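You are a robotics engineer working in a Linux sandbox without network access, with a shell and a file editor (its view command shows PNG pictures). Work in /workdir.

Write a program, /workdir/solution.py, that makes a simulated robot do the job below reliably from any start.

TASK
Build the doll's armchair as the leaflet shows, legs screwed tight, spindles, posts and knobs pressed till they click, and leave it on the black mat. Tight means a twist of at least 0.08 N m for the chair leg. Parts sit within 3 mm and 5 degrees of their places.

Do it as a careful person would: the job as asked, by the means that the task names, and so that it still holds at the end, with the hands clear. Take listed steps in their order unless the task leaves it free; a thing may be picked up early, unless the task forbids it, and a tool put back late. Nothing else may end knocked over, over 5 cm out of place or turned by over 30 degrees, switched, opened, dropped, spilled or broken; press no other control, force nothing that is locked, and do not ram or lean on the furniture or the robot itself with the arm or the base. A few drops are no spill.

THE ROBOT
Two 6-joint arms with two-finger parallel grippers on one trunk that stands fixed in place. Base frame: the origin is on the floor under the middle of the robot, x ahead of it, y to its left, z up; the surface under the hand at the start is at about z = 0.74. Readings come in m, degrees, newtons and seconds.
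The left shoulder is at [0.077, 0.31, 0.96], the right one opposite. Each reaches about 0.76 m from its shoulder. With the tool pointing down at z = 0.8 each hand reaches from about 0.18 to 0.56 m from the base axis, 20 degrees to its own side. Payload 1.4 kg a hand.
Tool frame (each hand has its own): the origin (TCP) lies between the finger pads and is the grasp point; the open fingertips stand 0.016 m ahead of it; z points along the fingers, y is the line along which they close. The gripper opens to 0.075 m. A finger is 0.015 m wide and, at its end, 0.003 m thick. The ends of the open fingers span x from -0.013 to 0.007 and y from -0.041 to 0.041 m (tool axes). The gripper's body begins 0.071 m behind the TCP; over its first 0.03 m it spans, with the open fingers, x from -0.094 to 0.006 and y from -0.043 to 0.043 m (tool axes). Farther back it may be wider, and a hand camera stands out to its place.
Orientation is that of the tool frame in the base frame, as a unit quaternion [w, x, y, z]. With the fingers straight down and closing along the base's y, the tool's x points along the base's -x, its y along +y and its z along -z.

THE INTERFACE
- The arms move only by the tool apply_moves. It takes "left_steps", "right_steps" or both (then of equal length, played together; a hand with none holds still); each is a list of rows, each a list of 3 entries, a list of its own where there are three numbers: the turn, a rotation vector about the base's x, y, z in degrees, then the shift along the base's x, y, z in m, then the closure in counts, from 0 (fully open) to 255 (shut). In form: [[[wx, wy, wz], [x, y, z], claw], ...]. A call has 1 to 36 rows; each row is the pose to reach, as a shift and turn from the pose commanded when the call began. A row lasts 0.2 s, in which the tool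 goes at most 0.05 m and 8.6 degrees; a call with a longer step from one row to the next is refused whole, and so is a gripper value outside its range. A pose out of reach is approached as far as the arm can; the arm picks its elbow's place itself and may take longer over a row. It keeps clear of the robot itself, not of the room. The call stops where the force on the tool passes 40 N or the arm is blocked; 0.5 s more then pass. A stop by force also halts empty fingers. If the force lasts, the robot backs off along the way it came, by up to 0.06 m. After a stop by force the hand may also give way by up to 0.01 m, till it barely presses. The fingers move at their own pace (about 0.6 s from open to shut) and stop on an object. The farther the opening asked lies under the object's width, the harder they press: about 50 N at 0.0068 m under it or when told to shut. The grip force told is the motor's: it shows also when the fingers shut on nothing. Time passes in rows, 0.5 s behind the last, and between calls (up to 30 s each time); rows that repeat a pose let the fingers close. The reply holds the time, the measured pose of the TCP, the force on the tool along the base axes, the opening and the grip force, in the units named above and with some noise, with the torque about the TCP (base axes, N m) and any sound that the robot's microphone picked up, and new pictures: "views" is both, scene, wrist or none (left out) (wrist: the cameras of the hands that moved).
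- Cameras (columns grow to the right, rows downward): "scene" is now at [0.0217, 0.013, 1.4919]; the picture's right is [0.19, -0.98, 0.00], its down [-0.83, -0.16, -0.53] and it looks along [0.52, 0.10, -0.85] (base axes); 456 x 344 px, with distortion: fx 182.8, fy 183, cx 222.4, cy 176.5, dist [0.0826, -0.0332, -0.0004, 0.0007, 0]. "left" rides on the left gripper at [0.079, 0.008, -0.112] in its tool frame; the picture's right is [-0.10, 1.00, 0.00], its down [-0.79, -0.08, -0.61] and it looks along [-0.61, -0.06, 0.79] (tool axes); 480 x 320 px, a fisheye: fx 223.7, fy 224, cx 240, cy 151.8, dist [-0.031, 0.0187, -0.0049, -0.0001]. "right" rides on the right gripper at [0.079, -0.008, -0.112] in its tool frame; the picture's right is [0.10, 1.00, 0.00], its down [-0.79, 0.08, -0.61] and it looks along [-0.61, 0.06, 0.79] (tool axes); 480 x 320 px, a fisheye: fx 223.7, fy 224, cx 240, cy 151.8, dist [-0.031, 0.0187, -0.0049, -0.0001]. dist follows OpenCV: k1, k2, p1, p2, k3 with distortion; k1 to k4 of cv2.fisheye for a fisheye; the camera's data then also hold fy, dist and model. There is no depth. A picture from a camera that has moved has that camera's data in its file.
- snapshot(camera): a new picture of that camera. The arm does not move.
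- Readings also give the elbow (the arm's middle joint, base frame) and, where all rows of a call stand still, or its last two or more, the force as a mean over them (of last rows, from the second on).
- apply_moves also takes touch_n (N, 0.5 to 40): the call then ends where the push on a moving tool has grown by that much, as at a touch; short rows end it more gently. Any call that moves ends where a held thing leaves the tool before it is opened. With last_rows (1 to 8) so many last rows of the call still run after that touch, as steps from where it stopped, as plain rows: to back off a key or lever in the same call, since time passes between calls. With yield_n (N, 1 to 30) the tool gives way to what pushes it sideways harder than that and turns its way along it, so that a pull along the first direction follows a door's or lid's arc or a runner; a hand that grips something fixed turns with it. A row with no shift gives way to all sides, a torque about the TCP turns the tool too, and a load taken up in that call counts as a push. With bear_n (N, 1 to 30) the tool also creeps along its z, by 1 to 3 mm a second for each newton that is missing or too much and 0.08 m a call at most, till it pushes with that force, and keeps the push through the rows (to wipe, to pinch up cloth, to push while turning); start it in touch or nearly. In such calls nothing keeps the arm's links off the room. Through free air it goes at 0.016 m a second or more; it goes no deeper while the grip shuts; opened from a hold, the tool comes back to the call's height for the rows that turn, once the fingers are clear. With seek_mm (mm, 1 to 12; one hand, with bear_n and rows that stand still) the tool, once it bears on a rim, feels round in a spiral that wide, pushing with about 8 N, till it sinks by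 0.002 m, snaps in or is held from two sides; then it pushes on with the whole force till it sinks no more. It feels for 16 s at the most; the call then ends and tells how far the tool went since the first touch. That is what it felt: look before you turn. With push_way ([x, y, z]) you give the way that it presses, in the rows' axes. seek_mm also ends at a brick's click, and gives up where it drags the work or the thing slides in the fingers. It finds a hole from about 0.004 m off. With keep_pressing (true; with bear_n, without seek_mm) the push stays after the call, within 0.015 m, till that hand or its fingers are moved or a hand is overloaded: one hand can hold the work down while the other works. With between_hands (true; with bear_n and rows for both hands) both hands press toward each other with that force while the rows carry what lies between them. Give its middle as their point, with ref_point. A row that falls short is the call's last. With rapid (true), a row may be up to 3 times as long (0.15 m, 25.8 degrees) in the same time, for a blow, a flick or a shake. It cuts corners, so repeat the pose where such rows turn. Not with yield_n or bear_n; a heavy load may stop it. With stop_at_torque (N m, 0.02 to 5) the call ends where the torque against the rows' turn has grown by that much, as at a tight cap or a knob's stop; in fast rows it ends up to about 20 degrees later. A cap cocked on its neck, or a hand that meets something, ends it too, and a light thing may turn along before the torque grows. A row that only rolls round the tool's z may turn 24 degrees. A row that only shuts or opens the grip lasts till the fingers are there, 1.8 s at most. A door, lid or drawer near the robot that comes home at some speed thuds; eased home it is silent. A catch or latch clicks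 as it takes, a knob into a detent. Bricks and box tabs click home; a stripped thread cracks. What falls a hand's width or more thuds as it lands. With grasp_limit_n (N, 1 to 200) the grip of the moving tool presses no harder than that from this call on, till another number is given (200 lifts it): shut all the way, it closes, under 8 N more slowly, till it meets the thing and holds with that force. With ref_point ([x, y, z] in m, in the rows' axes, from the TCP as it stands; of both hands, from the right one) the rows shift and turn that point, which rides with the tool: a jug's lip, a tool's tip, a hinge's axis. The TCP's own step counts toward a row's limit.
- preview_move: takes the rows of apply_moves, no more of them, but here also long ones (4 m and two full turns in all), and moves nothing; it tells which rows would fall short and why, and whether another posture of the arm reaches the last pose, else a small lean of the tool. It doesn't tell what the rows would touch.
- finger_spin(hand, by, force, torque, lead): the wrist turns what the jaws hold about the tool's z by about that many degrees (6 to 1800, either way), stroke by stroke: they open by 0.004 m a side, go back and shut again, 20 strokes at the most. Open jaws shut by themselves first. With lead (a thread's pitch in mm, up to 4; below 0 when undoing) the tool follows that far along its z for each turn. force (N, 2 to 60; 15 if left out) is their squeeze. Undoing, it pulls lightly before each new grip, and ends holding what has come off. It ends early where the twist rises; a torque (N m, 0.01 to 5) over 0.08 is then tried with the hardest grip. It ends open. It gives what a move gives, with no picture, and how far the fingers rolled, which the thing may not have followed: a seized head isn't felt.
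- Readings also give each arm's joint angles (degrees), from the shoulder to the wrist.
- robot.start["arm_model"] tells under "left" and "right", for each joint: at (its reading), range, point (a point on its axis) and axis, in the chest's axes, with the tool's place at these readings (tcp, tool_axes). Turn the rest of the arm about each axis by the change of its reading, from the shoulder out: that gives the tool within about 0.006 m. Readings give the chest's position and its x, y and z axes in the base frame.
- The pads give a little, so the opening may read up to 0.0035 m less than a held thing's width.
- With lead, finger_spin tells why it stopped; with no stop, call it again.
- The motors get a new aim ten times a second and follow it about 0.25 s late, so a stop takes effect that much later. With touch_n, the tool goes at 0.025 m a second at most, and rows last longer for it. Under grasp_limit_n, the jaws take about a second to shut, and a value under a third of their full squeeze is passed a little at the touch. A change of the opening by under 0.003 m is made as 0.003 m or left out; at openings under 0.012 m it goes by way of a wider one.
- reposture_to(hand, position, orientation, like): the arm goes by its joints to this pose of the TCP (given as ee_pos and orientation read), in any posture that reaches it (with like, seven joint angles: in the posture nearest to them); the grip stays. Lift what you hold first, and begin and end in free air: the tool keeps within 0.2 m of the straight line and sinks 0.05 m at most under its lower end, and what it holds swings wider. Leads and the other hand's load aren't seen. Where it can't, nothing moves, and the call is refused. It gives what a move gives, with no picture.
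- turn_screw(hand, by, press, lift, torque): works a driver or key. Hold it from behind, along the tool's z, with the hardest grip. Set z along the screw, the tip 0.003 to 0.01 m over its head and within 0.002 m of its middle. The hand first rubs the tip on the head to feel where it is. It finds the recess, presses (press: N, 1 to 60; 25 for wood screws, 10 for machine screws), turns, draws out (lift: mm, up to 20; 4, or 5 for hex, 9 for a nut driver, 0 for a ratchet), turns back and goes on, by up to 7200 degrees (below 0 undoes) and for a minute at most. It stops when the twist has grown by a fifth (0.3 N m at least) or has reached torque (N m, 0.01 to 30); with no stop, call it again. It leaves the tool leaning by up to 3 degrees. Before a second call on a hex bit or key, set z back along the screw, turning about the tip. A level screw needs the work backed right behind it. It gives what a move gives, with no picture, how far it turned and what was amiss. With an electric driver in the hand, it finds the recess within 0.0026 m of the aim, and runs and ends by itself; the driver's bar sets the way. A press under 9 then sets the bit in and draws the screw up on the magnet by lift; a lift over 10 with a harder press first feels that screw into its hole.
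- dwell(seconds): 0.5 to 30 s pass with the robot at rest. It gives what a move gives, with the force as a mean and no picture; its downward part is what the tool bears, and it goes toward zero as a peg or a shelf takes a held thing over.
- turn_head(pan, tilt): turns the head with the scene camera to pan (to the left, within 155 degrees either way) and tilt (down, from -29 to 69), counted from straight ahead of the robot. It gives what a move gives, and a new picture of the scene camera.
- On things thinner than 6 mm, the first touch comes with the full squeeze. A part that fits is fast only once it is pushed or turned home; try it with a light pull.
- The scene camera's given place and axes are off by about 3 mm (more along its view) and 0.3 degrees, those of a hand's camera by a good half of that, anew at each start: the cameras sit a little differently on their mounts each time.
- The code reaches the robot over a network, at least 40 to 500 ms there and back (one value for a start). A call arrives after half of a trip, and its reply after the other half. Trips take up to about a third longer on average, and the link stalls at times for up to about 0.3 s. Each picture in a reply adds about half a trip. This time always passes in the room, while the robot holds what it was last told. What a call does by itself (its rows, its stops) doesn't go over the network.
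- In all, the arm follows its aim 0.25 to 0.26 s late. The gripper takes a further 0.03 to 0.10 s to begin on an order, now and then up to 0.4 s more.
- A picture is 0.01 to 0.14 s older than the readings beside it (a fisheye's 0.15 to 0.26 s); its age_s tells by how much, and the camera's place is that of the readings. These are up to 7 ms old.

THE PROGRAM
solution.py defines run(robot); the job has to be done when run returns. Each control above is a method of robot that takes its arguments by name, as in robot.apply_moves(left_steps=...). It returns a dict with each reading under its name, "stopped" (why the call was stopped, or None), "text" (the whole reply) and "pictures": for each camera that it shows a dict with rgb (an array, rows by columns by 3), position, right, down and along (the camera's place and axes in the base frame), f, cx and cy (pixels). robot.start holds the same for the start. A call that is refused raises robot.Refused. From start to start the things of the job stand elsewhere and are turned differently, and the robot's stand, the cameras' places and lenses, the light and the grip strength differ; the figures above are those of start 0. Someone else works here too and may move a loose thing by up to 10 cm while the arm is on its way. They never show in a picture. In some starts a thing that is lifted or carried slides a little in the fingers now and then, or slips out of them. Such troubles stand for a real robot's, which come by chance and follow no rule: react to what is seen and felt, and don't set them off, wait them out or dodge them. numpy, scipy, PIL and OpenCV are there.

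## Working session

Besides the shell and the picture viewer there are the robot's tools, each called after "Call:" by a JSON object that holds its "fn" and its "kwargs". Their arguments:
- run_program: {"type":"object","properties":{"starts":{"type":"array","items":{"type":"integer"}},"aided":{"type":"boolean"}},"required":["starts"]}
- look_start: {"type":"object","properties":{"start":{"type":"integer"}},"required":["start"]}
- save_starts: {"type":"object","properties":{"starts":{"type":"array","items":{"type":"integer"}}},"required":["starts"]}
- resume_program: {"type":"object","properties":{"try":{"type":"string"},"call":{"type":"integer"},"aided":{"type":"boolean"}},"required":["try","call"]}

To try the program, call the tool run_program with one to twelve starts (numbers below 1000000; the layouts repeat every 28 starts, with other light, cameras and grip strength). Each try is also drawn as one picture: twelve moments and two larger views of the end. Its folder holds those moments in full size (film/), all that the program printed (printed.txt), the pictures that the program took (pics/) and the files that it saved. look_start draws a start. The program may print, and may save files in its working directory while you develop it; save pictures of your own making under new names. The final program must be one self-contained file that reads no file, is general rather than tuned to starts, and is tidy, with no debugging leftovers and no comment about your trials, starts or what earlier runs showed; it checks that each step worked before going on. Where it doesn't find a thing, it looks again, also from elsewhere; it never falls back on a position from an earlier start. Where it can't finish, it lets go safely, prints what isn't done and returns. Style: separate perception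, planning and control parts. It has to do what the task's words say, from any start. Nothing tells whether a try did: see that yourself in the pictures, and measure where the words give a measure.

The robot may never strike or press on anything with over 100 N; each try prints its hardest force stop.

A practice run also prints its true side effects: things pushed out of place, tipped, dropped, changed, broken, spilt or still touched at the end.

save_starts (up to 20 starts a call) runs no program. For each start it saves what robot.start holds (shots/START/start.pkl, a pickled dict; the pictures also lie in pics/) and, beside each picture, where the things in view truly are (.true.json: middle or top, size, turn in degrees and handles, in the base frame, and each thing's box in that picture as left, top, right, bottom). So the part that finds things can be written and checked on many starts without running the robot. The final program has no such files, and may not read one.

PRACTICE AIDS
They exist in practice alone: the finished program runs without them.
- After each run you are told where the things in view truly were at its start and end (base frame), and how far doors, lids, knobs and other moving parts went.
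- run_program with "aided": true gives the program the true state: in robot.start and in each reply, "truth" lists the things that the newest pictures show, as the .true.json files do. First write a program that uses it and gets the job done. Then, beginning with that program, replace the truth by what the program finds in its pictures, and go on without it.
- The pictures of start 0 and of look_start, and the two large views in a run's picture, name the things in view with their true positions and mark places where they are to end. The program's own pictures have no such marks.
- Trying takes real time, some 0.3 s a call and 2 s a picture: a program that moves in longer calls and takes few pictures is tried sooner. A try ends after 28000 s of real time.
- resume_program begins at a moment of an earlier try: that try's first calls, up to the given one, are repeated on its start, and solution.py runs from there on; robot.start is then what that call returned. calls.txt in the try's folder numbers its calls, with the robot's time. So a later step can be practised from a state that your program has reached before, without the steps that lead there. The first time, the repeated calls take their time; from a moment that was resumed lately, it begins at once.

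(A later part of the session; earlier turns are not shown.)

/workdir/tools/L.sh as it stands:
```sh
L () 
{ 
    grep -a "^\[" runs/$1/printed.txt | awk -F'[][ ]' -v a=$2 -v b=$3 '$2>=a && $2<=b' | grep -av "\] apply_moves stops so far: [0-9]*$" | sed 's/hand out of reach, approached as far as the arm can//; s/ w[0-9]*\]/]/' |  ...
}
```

```bash
cd /workdir; . tools/L.sh; L 017_start42 380 456 200 | grep -av "settle"
```

```text
[381 1015s] look 0.45/820 0.84/595 | l  r[ 0.1  -0.36 -0.04] t[-0.5 -2.9 -0.6] | seat 0.23 r[-3.01 -0.29  3.24] t[-5.1  1.5 -4.1]
[381 1015s] look 0.55/783 0.81/598 | l  r[ 0.08 -0.33 -0.07] t[-1.1 -3.3 -0.1] | seat 0.29 r[1.25 0.98 2.98] t[-1.1  0.4 15.5]
[381 1015s] look 0.86/331 0.91/478 | l  r[ 0.2  -0.27  0.13] t[-1.5 -2.2 -0.5]
[382 1023s] left [0.4526 0.0365 0.9238] q [-47.  15. 121. -10.  22.  60.] lag [-0.2  1.9 -0.6  0.2  2.5  1.1] F [-2.4  2.3  0.8] M [-0.21  0.45 -0.02] w 17.1 miss [-2.2 -8.4  5.4] [-2.3  0.3 -1.4]
[384 1023s] look 0.38/765 0.85/501 | l  r[-0.33 -0.62  0.15] t[-3.3 -0.3 -1.1] | seat 0.10 r[ 0.33  0.1  -1.13] t[ 0.6  0.5 -0.3]
[384 1023s] look 0.44/863 0.87/500 | l  r[-0.3  -0.67  0.17] t[-3.3 -0.2 -1. ] | seat 0.19 r[ 1.25  3.7  11.2 ] t[-2.1 -6.6  8.1]
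[384 1023s] look 0.86/284 0.91/458 | l  r[-0.32 -0.63  0.16] t[-3.4 -0.3 -1. ]
[385 1030s] left [ 0.4387 -0.0031  0.9078] q [-58.  31. 117. -26.  49.  78.] lag [ 0.2  1.3 -0.8  3.3  0.9 -0.9] F [-3.2  0.7 -2.1] M [-0.41  0.02  0.04] w 17.1 miss [  0.3 -10.2  12. ] [-3.1 -1.3 -1.
[387 1030s] look 0.44/656 0.81/376 | l  r[-0.36  0.14  0.38] t[-1.4 -0.  -0.3] | seat 0.18 r[-7.01 -1.21  3.56] t[-11.    2.5  -3.7]
[387 1030s] look 0.45/641 0.81/377 | l  r[-0.33  0.15  0.37] t[-1.2  0.1 -0.5] | seat 0.18 r[-9.52  3.42  7.54] t[-15.7  -1.4  -0.1]
[387 1030s] look 0.95/202 0.91/325 | l  r[-0.34  0.12  0.37] t[-1.3 -0.  -0.2]
[388 1035s] left [ 0.439  -0.0025  0.9064] q [-59.  32. 117. -27.  51.  78.] lag [ 0.9  3.1  0.5  3.   0.1 -1.3] F [-3.9 -0.4  5.3] M [-0.2   0.39  0.01] w 17.1 miss [ 0.6 -9.6 22.7] [-3.1 -2.7 -0.6]
[391 1043s] left [0.3973 0.0192 0.9279] q [-62.  22. 126. -24.  53.  74.] lag [-0.5 -0.6  0.2  0.6  1.  -0.5] F [ 1.6 -2.5 -1.3] M [-0.01  0.03 -0.05] w 37.2 miss [ 0.3 -1.5 -1.8] [-0.1  0.4 -0.5]
[393 1043s] look 0.37/1015 0.80/470 | l  r[0.04 0.39 0.22] t[ 2.3 -0.8  0.7] | seat 0.13 r[-5.5   5.97  2.19] t[-3.2  1.6  7.3]
[393 1043s] look 0.40/999 0.85/446 | l  r[0.05 0.38 0.3 ] t[ 2.4 -0.3  0.6] | seat 0.18 r[-4.89 12.21  2.24] t[-2.7  2.7 -2.5]
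[393 1043s] look 0.88/322 0.88/407 | l  r[0.06 0.37 0.25] t[ 2.4 -0.6  0.7]
[393 1043s] ## TROUBLE the seat is not where it should be look < lay_down < turn_upright < persist
[397 1053s] left [0.3476 0.0221 0.9457] q [-70.  15. 129. -12.  58.  66.] lag [-0.4 -0.5  0.   1.3  0.6 -0.8] F [ 1.4 -2.8 -1.1] M [-0.04 -0.01 -0.06] w 37.2 miss [-0.4 -1.6 -0.1] [-0.3 -0.  -0.4]
[399 1058s] look 0.83/226 | l  r[ 0.09 -0.19 -0.03] t[-1.   0.9 -1.1]
[399 1058s] identify 0.15 seat loose [0.466 0.073 0.826] x-135 z[-0.7   0.71  0.1 ]
[399 1058s] ##  inspect [0.439 0.083 0.826] False seat
[403 1074s] look 0.85/829 | l  r[-0.03 -0.19 -0.09] t[-1.3  1.  -0.4]
[403 1074s] identify 0.07 seat loose [0.475 0.032 0.826] x86 z[-0.99  0.07  0.1 ]
[403 1074s] ##  inspect [0.433 0.038 0.826] False seat
[405 1082s] look 0.89/730 | l  r[ 0.12  0.07 -0.06] t[-0.3 -0.2  0.1]
[407 1090s] look 0.98/147 | r  r[-0.07 -0.23  0.07] t[-0.6  0.6 -0. ]
[407 1090s] ##  inspect [ 0.714 -0.059  0.749] False seat
[409 1094s] look 0.81/492 | r  r[-0.07  0.67 -0.25] t[-0.7 -1.4 -0. ]
[409 1094s] ##  inspect [ 0.723 -0.134  0.749] False seat
[412 1102s] look 0.92/322 | l  r[-0.03 -0.02  0.11] t[ 0.2 -0.2 -0.2]
[412 1102s] ##  inspect [0.638 0.023 0.749] False seat
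[414 1107s] look 0.98/202 | l  r[-0.17 -0.01 -0.16] t[ 0.4  1.  -0.1]
[416 1112s] look 0.85/592 | l  r[-0.1  -0.08 -0.04] t[-0.5  1.3 -0.6]
[416 1112s] identify 0.50 seat loose [0.443 0.095 0.826] x116 z[0.89 0.44 0.1 ]
[416 1112s] ##  inspect [0.432 0.082 0.818] False seat
[418 1119s] look 0.82/230 | l  r[-0.11 -0.07 -0.05] t[ 0.1 -0.7 -1. ]
[418 1119s] identify 0.19 seat loose [0.426 0.094 0.826] x-176 z[-0.07  0.99  0.1 ]
[418 1119s] ##  inspect [0.426 0.111 0.826] False seat
[420 1127s] look 0.92/319 | l  r[-0.13 -0.21  0.04] t[-0.1  0.6  1.4]
[420 1127s] ##  inspect [0.414 0.154 0.819] False seat
[422 1133s] look 0.83/565 | l  r[-0.1  -0.04  0.09] t[0.6 0.3 0. ]
[424 1138s] look 0.96/211 | r  r[-0.04 -0.03  0.03] t[-0.9  0.4 -2.1]
[424 1138s] ##  inspect [ 0.721 -0.031  0.749] False seat
[426 1144s] look 0.86/380 | l  r[-0.02 -0.23  0.08] t[-0.4  0.2 -1.5]
[426 1144s] ##  inspect [0.698 0.004 0.749] False seat
[428 1147s] look 0.88/317 | l  r[-0.08  0.18  0.36] t[ 0.8 -0.5  1. ]
[428 1147s] ##  inspect [0.644 0.083 0.749] False seat
[430 1158s] apply_moves stopped in row 5 (right hand): the force on the tool passed its limit at 40 N (the readings are from after the stop); the commanded pose is now the measured one
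[430 1158s] ## TROUBLE the right hand was stopped: stopped in row 5 (right hand): the force on the tool passed its limit at 40 N (the readings are from after the stop); the commanded pose is now the m
[431 1159s] apply_moves heard: thud
[433 1165s] right [ 0.4796 -0.0169  0.9901] q [ 41.  15. 131. -55. -23.   8.] lag [ 0.6 -4.6  8.6 11.7 -0.1  1.2] F [ 2.1  0.8 -1.5] M [ 0.06 -0.05  0.04] w 25.2 miss [41.8 33.4 67.6] [  9.3 -11.8  -0
[433 1165s] ## stand_up left tipped 24 to r[-22.75   9.42 -44.33] t[467.9 125.2 878.5]
[438 1180s] look 0.58/983 | l  r[-0.    0.13 -0.07] t[ 1.4  0.4 -0. ] | seat 0.14 r[-0.93 -5.1  -0.26] t[ 4.5  1.7 11.9]
[438 1180s] look 0.59/949 | l  r[-0.    0.12 -0.07] t[ 1.4  0.5 -0. ] | seat 0.15 r[-1.81 -4.71  4.14] t[ 7.1  2.1 11.1]
[438 1180s] look 0.87/570 | l  r[ 0.    0.11 -0.06] t[1.5 0.5 0. ]
[438 1180s] ## TROUBLE the seat is not where it should be look < take < tumble < stand_up < turn_upright < persist
[441 1184s] identify 0.78 seat loose [0.536 0.017 0.751] x-156 z[-0.  0. -1.]
[443 1193s] look 0.90/457 | l  r[-0.18  0.21  0.01] t[1.6 0.7 0.3]
[443 1193s] identify 0.10 seat loose [ 0.524 -0.001  0.826] x78 z[-0.97  0.21  0.1 ]
[443 1193s] ##  inspect [0.536 0.017 0.751] False seat
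[447 1214s] look 0.93/416 | l  r[ 0.2  -0.21  0.01] t[-1.1 -0.  -0. ]
[447 1214s] identify 0.16 seat loose [0.536 0.018 0.826] x84 z[-0.99  0.11  0.1 ]
[447 1214s] ##  inspect [0.54  0.025 0.751] False seat
[449 1222s] look 0.93/780 | l  r[ 0.03 -0.09  0.08] t[0.2 0.3 0.2]
[449 1222s] identify 0.24 seat loose [0.493 0.002 0.826] x97 z[-0.99 -0.13  0.1 ]
[449 1222s] ##  inspect [0.468 0.013 0.852] False seat
[451 1227s] look 0.92/380 | l  r[-0.07 -0.02  0.03] t[-0.1 -0.  -1. ]
[451 1227s] identify 0.16 seat loose [0.54  0.043 0.826] x110 z[-0.93 -0.35  0.1 ]
[451 1227s] ##  inspect [0.494 0.049 0.826] False seat
[454 1237s] look 0.90/304 | l  r[ 0.05  0.31 -0.01] t[ 1.5  0.3 -1. ]
[456 1245s] look 0.87/688 | r  r[0.   0.01 0.09] t[ 0.2 -0.4  1.9]
[456 1245s] identify 0.19 seat loose [ 0.558 -0.001  0.816] x-5 z[-0.99  0.09  0.1 ]
[456 1245s] ##  inspect [ 0.539 -0.001  0.751] False seat
```

```bash
cd /workdir; . tools/L.sh; L 017_start42 366 380 200 | grep -av "settle"; cd runs/017_start42/look; python3 - <<'E'
import cv2,glob,numpy as np
fs=[f for f in sorted(glob.glob('0[0-9][0-9][0-9].jpg')) if 372<=int(f[:4])<=393]; print(fs)
ims=[]
for f in fs:
    im=cv2.imread(f); im=cv2.resize(im[:,:960],(600,400)); cv2.putText(im,f,(5,20),0,.6,(0,0,255),2); ims.append(im)
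ims+= [0*ims[0]]*(-len(ims)%3)
cv2.imwrite('/workdir/view/s42.png',np.vstack([np.hstack(ims[i:i+3]) for i in range(0,len(ims),3)]))
E
```

```text
[367 970s] ## lay_down left tipped 0.0 to r[-80.98  26.83 -29.68] t[441.6 103.  827.4]
[370 994s] look 0.86/1068 | l  r[-0.18  0.1  -0.24] t[ 0.7  0.9 -0.2] | seat 0.84 r[0.03 0.07 0.52] t[-0.3 -0.   0. ]
[371 998s] left [0.4842 0.1591 0.8276] q [ -4.  28. 122. -14. -51.  43.] lag [-0.6  0.9 -1.1  0.4  0.4 -0.3] F [-3.   1.6 -0.6] M [-0.03 -0.02 -0.04] w 39.3 miss [-1.1  0.5 -1.1] [-0.2 -0.   0.1]
[372 998s] look 0.80/1008 | l  r[ 0.    0.17 -0.05] t[0.4 0.3 0.1] | seat 0.76 r[0.04 0.03 0.  ] t[-0.1 -0.2 -0.1]
[373 1002s] left [0.4917 0.1357 0.8133] q [ -8.  33. 120. -18. -49.  39.] lag [-0.5  1.  -1.  -0.5  0.7 -0.8] F [-5.1  0.3  1.9] M [-0.02  0.07 -0.07] w 39.3 miss [-3.3 -0.  -1.1] [-0.1  0.4 -0.4]
[375 1005s] ##  took left  seat held [0.412 0.116 0.751] x-37 z[ 0. -0. -1.] lean 60 w 21.6
[376 1008s] left [0.4968 0.1352 0.8224] q [ -8.  31. 120. -18. -49.  38.] lag [-0.4 -1.  -0.8  1.5  0.3 -0.1] F [-0.9  0.1 -6.6] M [ 0.06 -0.35  0.  ] w 21.6 miss [ 1.3 -0.5 -2.1] [-0.2 -0.2  0.1]
[378 1008s] look 0.78/898 0.88/631 | l  r[ 0.2   0.18 -0.04] t[ 1.2 -0.7  0.7] | seat 0.75 r[0.14 0.3  0.01] t[ 0.6 -0.1  0.5]
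[379 1015s] left [0.4778 0.0924 0.8927] q [-24.  14. 123.  -9. -21.  46.] lag [-0.4 -0.1  0.3  1.   3.1  2.2] F [ 2.4 -1.7 -2.3] M [-0.23  0.17  0.  ] w 17.1 miss [-2.8 -8.4  5.1] [-2.9  0.8 -0.9]
['0372.jpg', '0378.jpg', '0381.jpg', '0384.jpg', '0387.jpg', '0393.jpg']
```

View /workdir/view/s42.png

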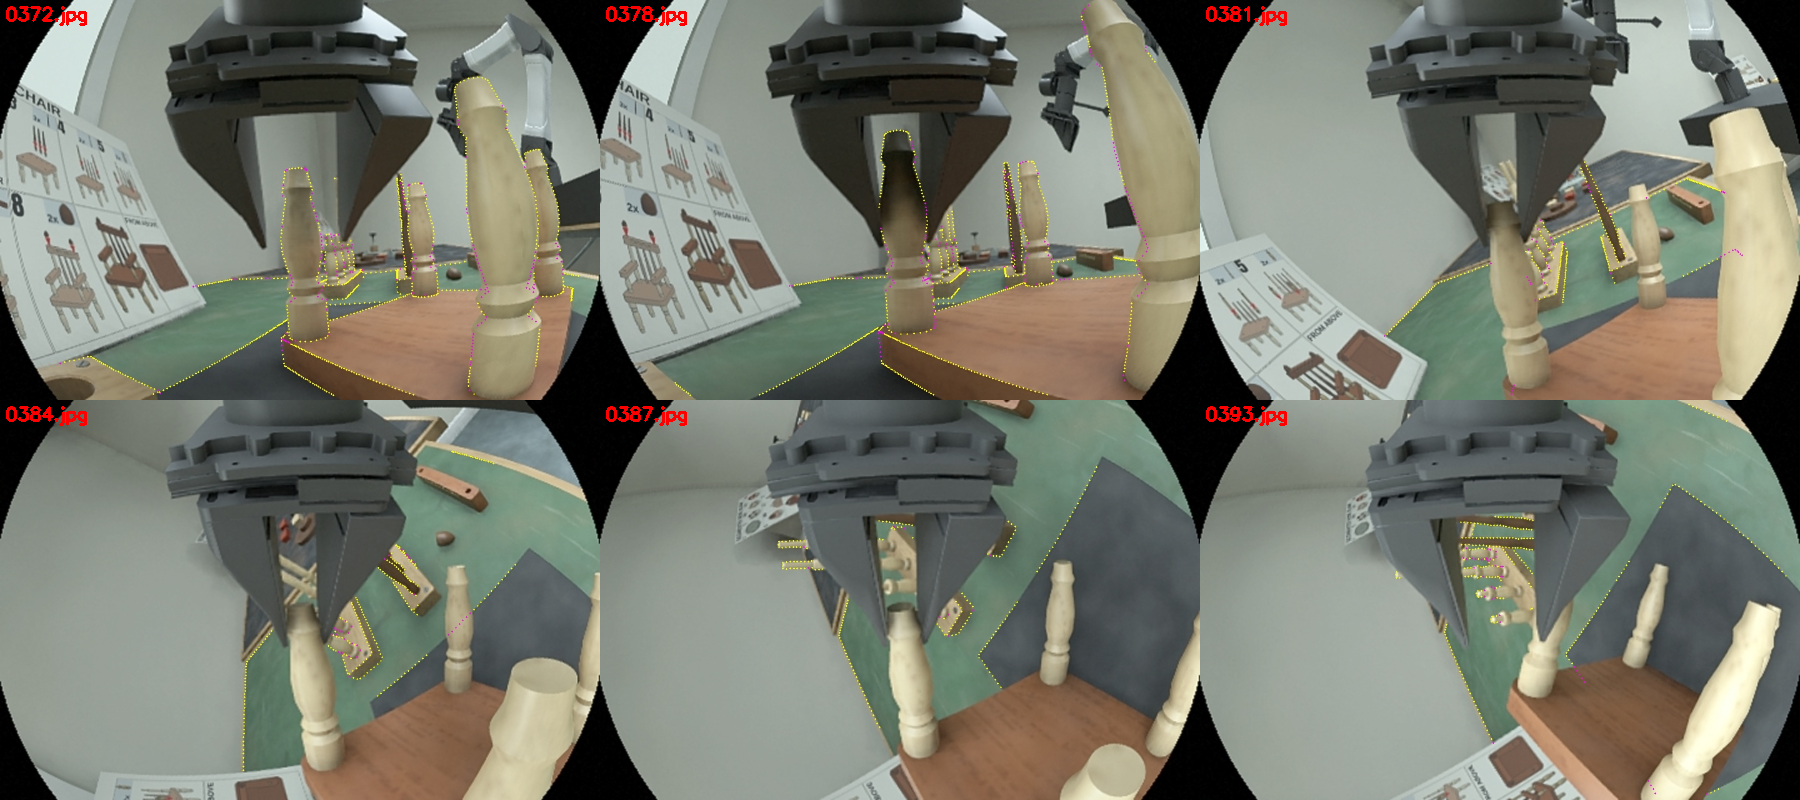

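```bash
cd /workdir; . tools/L.sh; L 017_start42 457 500 150 | grep -a "##\|identify" | head -24; cd runs/017_start42/look; python3 - <<'E'
import cv2,glob,numpy as np
fs=[f for f in sorted(glob.glob('0[0-9][0-9][0-9]_seat.jpg')) if 394<=int(f[:4])<=450]; print(fs)
ims=[]
for f in fs[:9]:
    im=cv2.imread(f); im=cv2.resize(im[:,:960],(600,400)); cv2.putText(im,f,(5,20),0,.6,(0,0,255),2); ims.append(im)
ims+= [0*ims[0]]*(-len(ims)%3)
cv2.imwrite('/workdir/view/s42.png',np.vstack([np.hstack(ims[i:i+3]) for i in range(0,len(ims),3)]))
E
```

```text
[459 1254s] identify 0.87 seat loose [0.534 0.017 0.751] x-156 z[-0.  0. -1.]
[461 1261s] identify 0.88 seat loose [0.535 0.017 0.751] x-156 z[-0.  0. -1.]
[463 1266s] identify 0.88 seat loose [0.535 0.017 0.751] x-156 z[-0.  0. -1.]
[463 1266s] ##  inspect [0.509 0.023 0.751] True seat loose [0.535 0.017 0.751] x-156 z[-0.  0. -1.]
[463 1266s] ## lay_down left tipped 0.0 to r[ 32.44 -79.43  36.02] t[415.5  73.1 818.5]
[474 1303s] ##  took left  seat held [0.535 0.017 0.751] x-156 z[-0. -0. -1.] lean 60 w 21.6
[492 1344s] ##  chair r[ 34.34 -78.21  38.9 ] t[433.1  83.6 819.1]
[492 1344s] ## stand_up left tipped 20 to r[ 10.47 -18.13  59.37] t[396.6  26.8 874.1]
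[500 1361s] ##  took left  seat held [0.439 0.091 0.818] x49 z[-0.67 -0.73  0.12] lean 21 w 17.7
['0399_seat.jpg', '0403_seat.jpg', '0416_seat.jpg', '0418_seat.jpg', '0441_seat.jpg', '0443_seat.jpg', '0447_seat.jpg', '0449_seat.jpg']
```

View /workdir/view/s42.png

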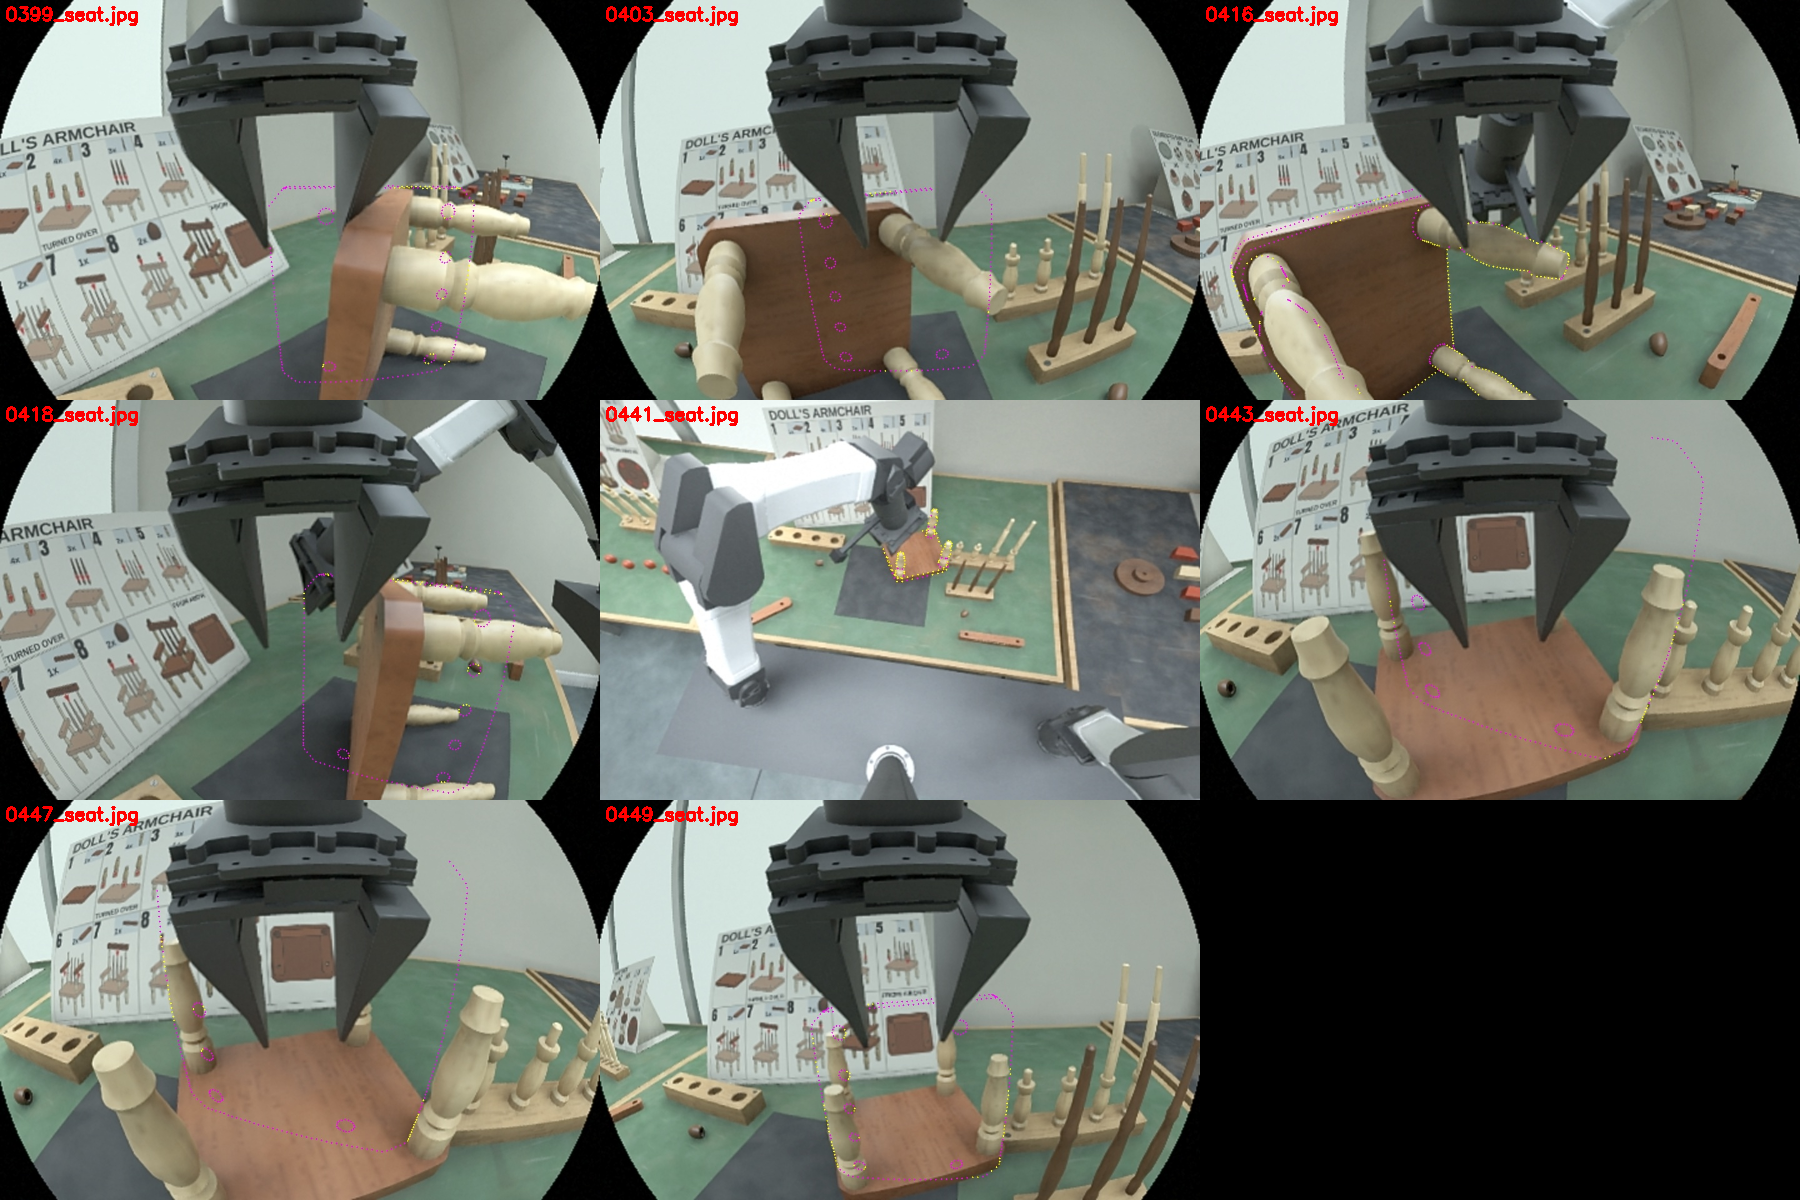

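```bash
cd /workdir; cat src/c_vision.py; sed -n '/^def resting/,/^$/p;/^RESTS/,/^$/p;/^SIDE_ANGLE/p' src/b1_models.py
```

```text
# ======================================================================================
# Perception: cameras, and fitting the outlines of known things to pictures.
# ======================================================================================

PIXEL_ORIGIN = -0.5
EDGE_NOISE = 1.0


class View(Frame):
    """A picture and the pose of the camera that took it."""

    def __init__(self, picture, local=None, doubt=None, parent=None):
        super().__init__(self.reported(picture) if local is None else local, doubt, parent)
        self.focal = vec(picture["f"], picture.get("fy", picture["f"]))
        self.middle = vec(picture["cx"], picture["cy"])
        self.dist = vec(picture["dist"])
        self.fisheye = picture["model"] == "fisheye"
        self.rgb = np.asarray(picture["rgb"], np.float32)
        self.size = vec(self.rgb.shape[1], self.rgb.shape[0])
        self.smooth = cv2.GaussianBlur(self.rgb, (0, 0), 0.6)

    @staticmethod
    def reported(picture):
        u, _, vt = np.linalg.svd(np.stack([picture[k] for k in ("right", "down", "along")], 1))
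        return pose(picture["position"], u @ vt)

    def _bend(self, r):
        k = self.dist
        r = np.minimum(r, 1.7)
        if self.fisheye:
            return 1 + r ** 2 * (k[0] + r ** 2 * (k[1] + r ** 2 * (k[2] + r ** 2 * k[3])))
        return 1 + r ** 2 * (k[0] + r ** 2 * (k[1] + r ** 2 * k[4]))

    def _skew(self, m):
        if self.fisheye:
            return 0.0
        x, y, (p1, p2) = m[..., 0], m[..., 1], self.dist[2:4]
        return np.stack([2 * p1 * x * y + p2 * (3 * x * x + y * y), p1 * (x * x + 3 * y * y) + 2 * p2 * x * y], -1)

    def project(self, points):
        local = carry(inverse(self.T), points)
        off = np.hypot(local[..., 0], local[..., 1]) + 1e-12
        r = np.arctan2(off, local[..., 2])
        if not self.fisheye:
            r = np.tan(np.minimum(r, 1.3))
        m = local[..., :2] * (r / off)[..., None]
        return (m * self._bend(r)[..., None] + self._skew(m)) * self.focal + self.middle + PIXEL_ORIGIN

    def rays(self, pixels):
        bent = (np.asarray(pixels, float) - self.middle - PIXEL_ORIGIN) / self.focal
        m = bent
        for _ in range(6):
            m = (bent - self._skew(m)) / self._bend(np.linalg.norm(m, axis=-1))[..., None]
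        r = np.linalg.norm(m, axis=-1, keepdims=True) + 1e-12
        angle = r if self.fisheye else np.arctan(r)
        return np.concatenate([m / r * np.sin(angle), np.cos(angle)], -1) @ self.T[:3, :3].T

    def on_level(self, pixels, z):
        rays = self.rays(pixels)
        return self.position + rays * ((z - self.position[2]) / rays[..., 2:])

    def shows(self, pixels, margin=3):
        inside = ((pixels > margin) & (pixels < self.size - 1 - margin)).all(-1)
        if self.fisheye:
            inside &= np.linalg.norm(pixels - self.size / 2, axis=-1) < 0.49 * self.size[0] - margin
        return inside

    def bares(self, points, scene):
        """Which points are in the picture with nothing in front of them."""
        return self.shows(self.project(points), 15) & in_sight(self.position, points, scene)

    def colours(self, pixels):
        pixels = np.asarray(pixels, np.float32)
        grid = pixels.reshape(len(pixels), -1, 2)
        found = cv2.remap(self.smooth, grid, None, cv2.INTER_CUBIC, borderMode=cv2.BORDER_REPLICATE)
        return found.reshape(pixels.shape[:-1] + (3,))


def tint(rgb):
    """Log colour ratios and log brightness. Their differences do not depend on exposure or colour cast."""
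    log = np.log(np.maximum(rgb, 0) + 6.0)
    return np.stack([log[..., 0] - log[..., 1], log[..., 1] - log[..., 2], log.mean(-1) / 4], -1)


def cast(eye, rays, things):
    """For each ray, the range and the tint of the first thing that it meets."""
    ranges, tints = np.full(len(rays), np.inf), np.full((len(rays), 3), np.nan)
    for thing in things:
        back = inverse(thing.T)
        local_eye, local_rays = carry(back, eye), rays @ back[:3, :3].T
        for shape in thing.shapes:
            to_centre = shape.centre - local_eye
            near = np.flatnonzero(to_centre @ to_centre - np.maximum(local_rays @ to_centre, 0) ** 2 < shape.radius ** 2)
            if len(near):
                met = shape.range_along(local_eye, local_rays[near])
                first = met < ranges[near]
                ranges[near[first]] = met[first]
                tints[near[first]] = TINTS.get(shape.material, np.nan)
    return ranges, tints


def in_sight(eye, points, things):
    """Which points an eye sees past some things."""
    return cast(eye, unit(points - eye), things)[0] > np.linalg.norm(points - eye, axis=1)


class Outline:
    """Points on the outlines that some things should show in a view, and the edges found across them."""

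    STEP = 0.5

    def __init__(self, view, things, scene, pitch=4.0):
        self.view, self.things = view, things
        points, tangents, owners, creased = [np.zeros((0, 3))], [np.zeros((0, 3))], [np.zeros(0, int)], [np.zeros(0, bool)]
        for index, thing in enumerate(things):
            T = thing.T
            eye = carry(inverse(T), view.position)
            for shape in thing.shapes:
                for p, t in shape.outline(eye, pitch / view.focal[0]):
                    points.append(carry(T, p))
                    tangents.append(t @ T[:3, :3].T)
                    owners.append(np.full(len(p), index))
                    creased.append(np.full(len(p), isinstance(shape, Board)))
        on = view.shows(view.project(np.concatenate(points)))
        points, tangents, owners, creased = (np.concatenate(values)[on] for values in (points, tangents, owners, creased))
        pixels = view.project(points)
        along = unit(view.project(points + 1e-4 * tangents) - pixels)
        normals = along[:, ::-1] * (1, -1)
        depth = np.linalg.norm(points - view.position, axis=1)
        sides = [cast(view.position, view.rays(pixels + side * normals), scene) for side in (-2.0, 2.0)]
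        slack = 0.004 + 0.03 * depth
        near, far = np.minimum(sides[0][0], sides[1][0]), np.maximum(sides[0][0], sides[1][0])
        contrast = (sides[1][1] - sides[0][1])[:, :2]
        seam = ~creased & (far < depth + slack) & (contrast == 0).all(1)
        on = (near > depth - 3 * slack) & (far > depth - slack) & ~seam
        self.points, self.owners, self.pixels = points[on], owners[on], pixels[on]
        self.along, self.normals = along[on], normals[on]
        self.contrast = contrast[on]

    def jacobian(self, frames):
        """How far each point moves across its edge, in pixels, for a twist of each frame."""
        moved = [self.view.project(self.points + 1e-5 * axis) - self.pixels for axis in np.eye(3)]
        gradient = np.stack([(m * self.normals).sum(1) for m in moved], 1) / 1e-5
        blocks = []
        for frame in frames:
            T = frame.T
            moves = vec([frame in thing.lineage() for thing in self.things])[self.owners] - (frame in self.view.lineage())
            block = np.c_[np.cross(self.points - origin(T), gradient) @ T[:3, :3], gradient @ T[:3, :3]]
            blocks.append(block * moves[:, None])
        return blocks

    def edges(self, reach):
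        """For offsets across each point: how well an edge there suits it, and that edge's exact offset."""
        offsets = np.arange(-reach - 2, reach + 2 + self.STEP, self.STEP)
        if not len(self.pixels):
            return np.zeros((0, len(offsets) - 8)), np.zeros((0, len(offsets) - 8))
        line = self.pixels[:, None] + offsets[:, None] * self.normals[:, None]
        strips = [self.view.colours(line + k * self.along[:, None]) for k in (-1.2, 0, 1.2)]
        profile = np.mean(strips, 0)
        brightness = (profile[:, 8:] + profile[:, :-8]).mean(-1) / 2
        slope = np.linalg.norm(profile[:, 2:] - profile[:, :-2], axis=-1)
        before, here, after = slope[:, 2:-4], slope[:, 3:-3], slope[:, 4:-2]
        peak = (here > before) & (here >= after)
        exact = offsets[4:-4] + self.STEP * np.where(peak, (after - before) / (2 * (2 * here - before - after) + 1e-6), 0)
        askew = np.linalg.norm(strips[2] - strips[0], axis=-1)[:, 4:-4] / 2.4
        strength = np.maximum(here - 0.7 * askew - 1.5, 0) / (2.5 + 0.04 * brightness)
        hue = tint(profile)[..., :2]
        misfit = np.linalg.norm(hue[:, 8:] - hue[:, :-8] - self.contrast[:, None], axis=-1)
        allowed = 0.1 + 0.4 * np.linalg.norm(self.contrast, axis=-1, keepdims=True) + 0.1 * ~self.contrast.any(-1, keepdims=True)
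        suits = np.nan_to_num(0.1 + 0.9 * np.exp(-0.5 * (misfit / allowed) ** 2), nan=0.6)
        return peak * self.view.shows(line[:, 4:-4], 1) * suits * strength ** 2 / (1 + strength ** 2), exact

    def support(self, thing=None):
        """The share of a thing's outline that the picture bears out, and the number of points judged."""
        on = np.ones(len(self.points), bool) if thing is None else self.owners == self.things.index(thing)
        if not on.any():
            return 0.0, 0
        merit, exact = self.edges(2)
        return float(np.minimum(2 * merit * (np.abs(exact) < 1.0), 1).max(1)[on].mean()), int(on.sum())


def share_found(outlines, things):
    """The share of these things' outlines that some pictures bear out."""
    shares, counts = vec([outline.support(thing) for outline in outlines for thing in things]).T
    return shares @ counts / (counts.sum() + 2)


def best_offsets(J, mean, merit, exact, reach, trials):
    """The unknowns x, with prior N(mean, I), for which the offsets J x meet the most edges."""
    rows = np.arange(len(J))
    starts = [np.zeros(len(mean))]
    width = 1.5
    if trials:
        width = max(1.5, reach / 7)
        field = gaussian_filter1d(maximum_filter1d(merit, int(2 * width) | 1, axis=1), 2 * width, axis=1)
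        guesses = mean + np.random.default_rng(0).standard_normal((trials, len(mean))) * 1.2
        some = rows[::1 + len(rows) // 500]
        cells = np.clip((guesses @ J[some].T + reach) / Outline.STEP + 0.5, 0, field.shape[1] - 1).astype(int)
        starts += list(guesses[np.argsort(-field[some, cells].sum(1))[:7]])
    order = np.argsort(-merit, axis=1)[:, :6]
    merit, exact = merit[rows[:, None], order], exact[rows[:, None], order]
    results = []
    for x in starts:
        for sigma in np.geomspace(width * 1.3, 0.55, 9 if trials else 5):
            weight = merit * np.exp(-0.5 * ((exact - (J @ x)[:, None]) / sigma) ** 2)
            score = np.log1p(weight.sum(1) / 0.15).sum()
            weight /= weight.sum(1, keepdims=True) + 0.15
            noise = max(EDGE_NOISE, sigma) ** 2
            information = J.T @ (J * weight.sum(1)[:, None]) / noise
            x = np.linalg.solve(information + np.eye(len(x)), J.T @ (weight * exact).sum(1) / noise + mean)
        results.append((0.3 * score - 0.5 * length(x - mean) ** 2, x, information))
    return max(results, key=lambda result: result[0])[1:]


def fit(frames, sightings, rounds=3):
    """Adjust uncertain frames so that outlines meet edges. A sighting is (view, things to match, things that hide)."""
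    priors = [frame.local for frame in frames]
    roots = [frame.doubt for frame in frames]
    state = np.zeros(6 * len(frames))
    for attempt in range(rounds):
        outlines = [Outline(*sighting) for sighting in sightings]
        J = np.vstack([np.hstack([block @ root for block, root in zip(outline.jacobian(frames), roots)])
                       for outline in outlines])
        if not len(J):
            return outlines
        wide = float(np.clip(3 * np.percentile(np.linalg.norm(J, axis=1), 80), 4, 30))
        reach = int(wide if attempt == 0 else 4 if attempt == rounds - 1 else max(4, wide / 3))
        merit, exact = map(np.vstack, zip(*[outline.edges(reach) for outline in outlines]))
        step, information = best_offsets(J, -state, merit, exact, reach, 1500 if attempt == 0 and reach > 4 else 0)
        state += step
        for i, frame in enumerate(frames):
            frame.local = priors[i] @ pose_of(roots[i] @ state[6 * i:6 * i + 6])
    covariance = np.linalg.inv(information + np.eye(len(state)))
    for i, frame in enumerate(frames):
        frame.doubt = roots[i] @ np.linalg.cholesky(covariance[6 * i:6 * i + 6, 6 * i:6 * i + 6])
    return [Outline(*sighting) for sighting in sightings]


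class Evidence:
    """Where a view shows a shape's material, unexplained by the known scene: +1 there, -1 where not, 0 where it cannot tell."""

    def __init__(self, view, scene, shape, highest):
        self.view, self.stride = view, 2 if view.fisheye else 1
        pixels = np.stack(np.meshgrid(*[np.arange(0, size, self.stride) for size in view.size]), -1)
        ranges, expected = np.full(pixels.shape[:2], np.inf), np.full(pixels.shape[:2] + (3,), np.nan)
        rays, on = view.rays(pixels), view.shows(pixels)
        on &= rays[..., 2] < -0.1
        ranges[on], expected[on] = cast(view.position, rays[on], scene)
        seen = tint(view.smooth[::self.stride, ::self.stride])
        known = np.isfinite(expected[..., 0])
        seen -= np.median((seen - expected)[known], 0) if known.any() else 0
        expected, near = np.nan_to_num(expected), np.ones((3, 3), np.uint8)
        expected = np.clip(seen, cv2.erode(expected, near), cv2.dilate(expected, near))
        pixels_across = np.median(np.ptp(shape.probes[:, :3], axis=0)) * view.focal[0] / ranges
        towards = (TINTS[shape.material] - expected) * np.clip(pixels_across / 6.5, 0.55, 1)[..., None]
        apart = np.linalg.norm(towards, axis=-1)
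        share = ((seen - expected) * towards).sum(-1) / (apart ** 2 + 1e-6)
        astray = np.linalg.norm(seen - expected - np.clip(share, 0, 1.5)[..., None] * towards, axis=-1)
        heights = view.position[2] + np.where(known, ranges, 0) * rays[..., 2]
        unsure = (cv2.dilate(1 - known.astype(np.uint8), near, iterations=2) > 0) | (apart < 0.11) | (heights > highest)
        self.map = np.clip(5 * (share - 0.45), -1, 1) * np.clip(2 - astray / 0.11, 0, 1) * ~unsure
        self.pixels = pixels[self.map > 0.3]

    def at(self, points):
        cells = np.round(self.view.project(points) / self.stride).astype(int)
        inside = ((cells >= 0) & (cells < self.map.shape[::-1])).all(-1)
        cells = np.clip(cells, 0, np.array(self.map.shape[::-1]) - 1)
        return self.map[cells[..., 1], cells[..., 0]] * inside

    def likeness(self, shape, poses):
        """For each pose of a shape, about 1 if the material fills it and not the bench around it."""
        body = carry(poses, shape.probes[::1 + len(shape.probes) // 60, :3] * 0.92 + 0.08 * shape.centre)
        around = carry(poses, halo(shape))
        aside = np.abs(around[..., 2] - carry(poses, shape.centre[None])[..., 2]) < 0.008
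        inner, outer = self.at(body), self.at(around) * aside
        filled = inner.sum(1) / (np.abs(inner).sum(1) + 0.3 * inner.shape[1])
        return 1.3 * filled - np.maximum(outer, 0).sum(1) / (aside.sum(1) + 1)


def halo(shape, distance=0.009):
    """Points all round a shape, at some distance from it."""
    balls = shape.probes[::1 + len(shape.probes) // 40]
    ways = unit(vec([way for way in itertools.product((-1, 0, 1), repeat=3) if np.count_nonzero(way) in (1, 2)]))
    points = (balls[:, None, :3] + (balls[:, None, 3:] + distance) * ways).reshape(-1, 3)
    points = points[shape.clearance(points) > 0.8 * distance]
    return points[::1 + len(points) // 150]


def find_mat(view):
    """Roughly where the mat's middle is: a square that is not green, amid green, between the racks."""
    step = 0.004
    xs, ys = np.arange(0.05, 0.85, step), np.arange(-0.7, 0.7, step)
    ground = np.stack([*np.meshgrid(xs, ys, indexing="ij"), np.full((len(xs), len(ys)), TABLE)], -1)
    seen = tint(view.colours(view.project(ground)))
    green = seen[..., 0] < np.percentile(seen[30:140, 75:275, 0], 25) + 0.11
    x, y = np.meshgrid(np.arange(-45, 46) * step, np.arange(-100, 101) * step, indexing="ij")
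    off = np.maximum(np.abs(x), np.abs(y))
    pattern = 1.0 * (off < MAT_SIDE / 2 + 0.03) - 2.0 * (off < MAT_SIDE / 2)
    for middle, size, *_ in RACKS:
        pattern -= (np.abs(x - middle[0] / 1000) < size[0] / 2000) & (np.abs(y - middle[1] / 1000) < size[1] / 2000)
    score = cv2.filter2D(2.0 * green - 1, -1, pattern, borderType=cv2.BORDER_CONSTANT)
    score[(xs < 0.25) | (xs > 0.6)] = score[:, np.abs(ys) > 0.3] = -np.inf
    return ground[np.unravel_index(score.argmax(), score.shape)]
def resting(balls, middle, T):
    """Something made of balls and turned like this, resting on the plane z = 0 with its middle over the origin."""
    balls = carry_probes(T, balls)
    return shift(*-carry(T, middle)[:2], -(balls[:, 2] - balls[:, 3]).min()) @ T

SIDE_ANGLE = 96.0
RESTS = {"seat": [on_table("seat", turn(x=180))],
         "leg": [lying("leg", 5, 60), on_table("leg", np.eye(4))],
         "spindle": [lying("spindle", 60, 97)],
         "tall post": [lying("tall post", 66, 146), lying("tall post", 36, 66)],
         "short post": [lying("short post", 16, 66)],
         "arm": [on_table("arm", np.eye(4)), on_table("arm", turn(x=90))],
         "crest": [on_table("crest", turn(y=angle)) for angle in (0, 90, -90, 180)],
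         "knob": [lying("knob", 6, 9), on_table("knob", np.eye(4)), on_table("knob", turn(y=110))]}
```

```bash
cd /workdir; sed -n 1,75p src/b1_models.py | cut -c1-170; grep -n "SYMMETRY =" -A1 src/*.py
```

```text
# ======================================================================================
# Models of the kit, the workplace and the hands. Shapes are in millimetres.
# Every part goes on along its own -z. The seat's origin is the middle of its top; x runs to its back.
# ======================================================================================

TABLE = 0.74
MAT_TOP = TABLE + 0.002
MAT_SIDE = 0.25
BENCH_SPAN = vec([(-0.225, -0.48), (0.48, 0.48)])

# Log ratios of red to green and of green to blue, and a quarter of the log brightness, all against the bench.
TINTS = {"bench": (0, 0, 0), "mat": (0.18, -0.22, -0.1), "border": (0.38, 0.1, 0.11), "rack": (0.41, 0.13, 0.03),
         "paper": (0.24, -0.17, 0.05), "maple": (0.36, 0.1, 0.07), "cherry": (0.63, 0.11, 0.03),
         "walnut": (0.52, 0.14, -0.11), "robot": (0.19, -0.16, -0.15), "steel": (0.23, -0.18, 0.08),
         "gold": (0.33, -0.02, 0.2)}


def millimetres(*values):
    return vec(*values) / 1000


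def through(x, y, bottom, top, radius):
    return [Hole(x, y, top, radius, 1), Hole(x, y, bottom, radius, -1)]


STUDS = mirrored([(-55.5, 64), (58.5, 64)])
SPINDLE_HOLES = [(53, 30), (53, 0), (53, -30)]
TALL_POST_HOLES = mirrored([(53, 64)])
SHORT_POST_HOLES = mirrored([(-35, 64)])
POST_FOOT = [(0, 5), (12, 5), (12.01, 9), (16, 9), (18, 8), (28, 8), (36, 9.1), (44, 8.6), (56, 6.4), (62, 8.5), (66, 9)]

SHAPES = {
    "seat": [Board(mirrored([(-75, 71.5), (-63.3, 84), (64.6, 80), (75, 69.6)]), -18, 0, "cherry")]
    + [Turning([(-29, 2), (-18, 2)], "steel", (x, y, 0)) for x, y in STUDS]
    + [Hole(x, y, 0, 4.3, 1) for x, y in SPINDLE_HOLES] + [Hole(x, y, 0, 5.3, 1) for x, y in TALL_POST_HOLES + SHORT_POST_HOLES],
    "leg": [Turning([(0, 12), (18, 11.6), (20, 11.6), (24, 6.6), (28, 9.8), (30, 10.4), (33, 6.6), (42, 9.6), (52, 11.7),
                     (60, 11.9), (72, 9.8), (83, 7.4), (86, 9.2), (100, 6.6)], "maple")],
    "spindle": [Turning([(0, 4), (12, 4.9), (22, 5.9), (28, 4.5), (45, 6.1), (60, 6.6), (72, 6.1), (90, 4.3), (97, 5.4),
                         (104, 4.5), (125, 3.8), (143, 3.3), (156, 2.8)], "walnut")],
    "tall post": [Turning(POST_FOOT + [(66.01, 6), (146, 6), (146.01, 4), (184, 4)], "maple")],
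    "short post": [Turning(POST_FOOT + [(66.01, 4), (82, 4)], "maple")],
    "arm": [Board(mirrored([(-63.7, 8), (-56, 15), (56.5, 12.6), (63.7, 7)]), 0, 14, "cherry")]
    + through(-39.5, 0, 0, 14, 4.4) + through(48.5, 0, 0, 14, 6.4),
    "crest": [Board(mirrored([(-10, 76.3), (-6.3, 80), (6.3, 80), (10, 76.3)]), 0, 26, "cherry")]
    + through(0, 64, 0, 26, 4.4) + through(0, -64, 0, 26, 4.4) + [Inlay(x, 18, 86, 6) for x in (-10, 10)],
    "knob": [Turning([(0, 8), (3, 9.1), (7, 9.5), (11, 9.3), (15, 8.3), (19, 5.9), (24, 1.8)], "walnut"), Hole(0, 0, 0, 4.5, -1)],
}

# The least turn about its z that leaves a part as it was; zero for a turned part.
SYMMETRY = {name: 0 if isinstance(shapes[0], Turning) else 180 if name == "crest" else 360 for name, shapes in SHAPES.items()}


class Seating(NamedTuple):
    """A place on the chair: what goes there, its pose when home, and the heights above that at which it may catch on a rim."""
    name: str
    pose: np.ndarray
    mouths: np.ndarray


def seatings(name, places, height, *mouths, turned=0):
    return [Seating(name, pose(millimetres(x, y, height)) @ turn(x=turned), millimetres(mouths)) for x, y in places]


LEG_SEATINGS = seatings("leg", STUDS, -18, 11, turned=180)
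UPPER_SEATINGS = [seatings("spindle", SPINDLE_HOLES, -12, 12), seatings("tall post", TALL_POST_HOLES, -12, 12),
                  seatings("short post", SHORT_POST_HOLES, -12, 12), seatings("arm", mirrored([(4.5, 64)]), 54, 118, 80, 16),
                  seatings("crest", [(53, 0)], 134, 38, 10), seatings("knob", TALL_POST_HOLES, 160, 12)]


def lying(name, foot, head):
    """The pose of a turned part that rests on its side, touching at two heights of its profile."""
    shape = SHAPES[name][0]
    (low, high), (wide, narrow) = millimetres(foot, head), shape.radius_at(millimetres(foot, head))
src/b1_models.py:52:SYMMETRY = {name: 0 if isinstance(shapes[0], Turning) else 180 if name == "crest" else 360 for name, shapes in SHAPES.items()}
src/b1_models.py-53-
```

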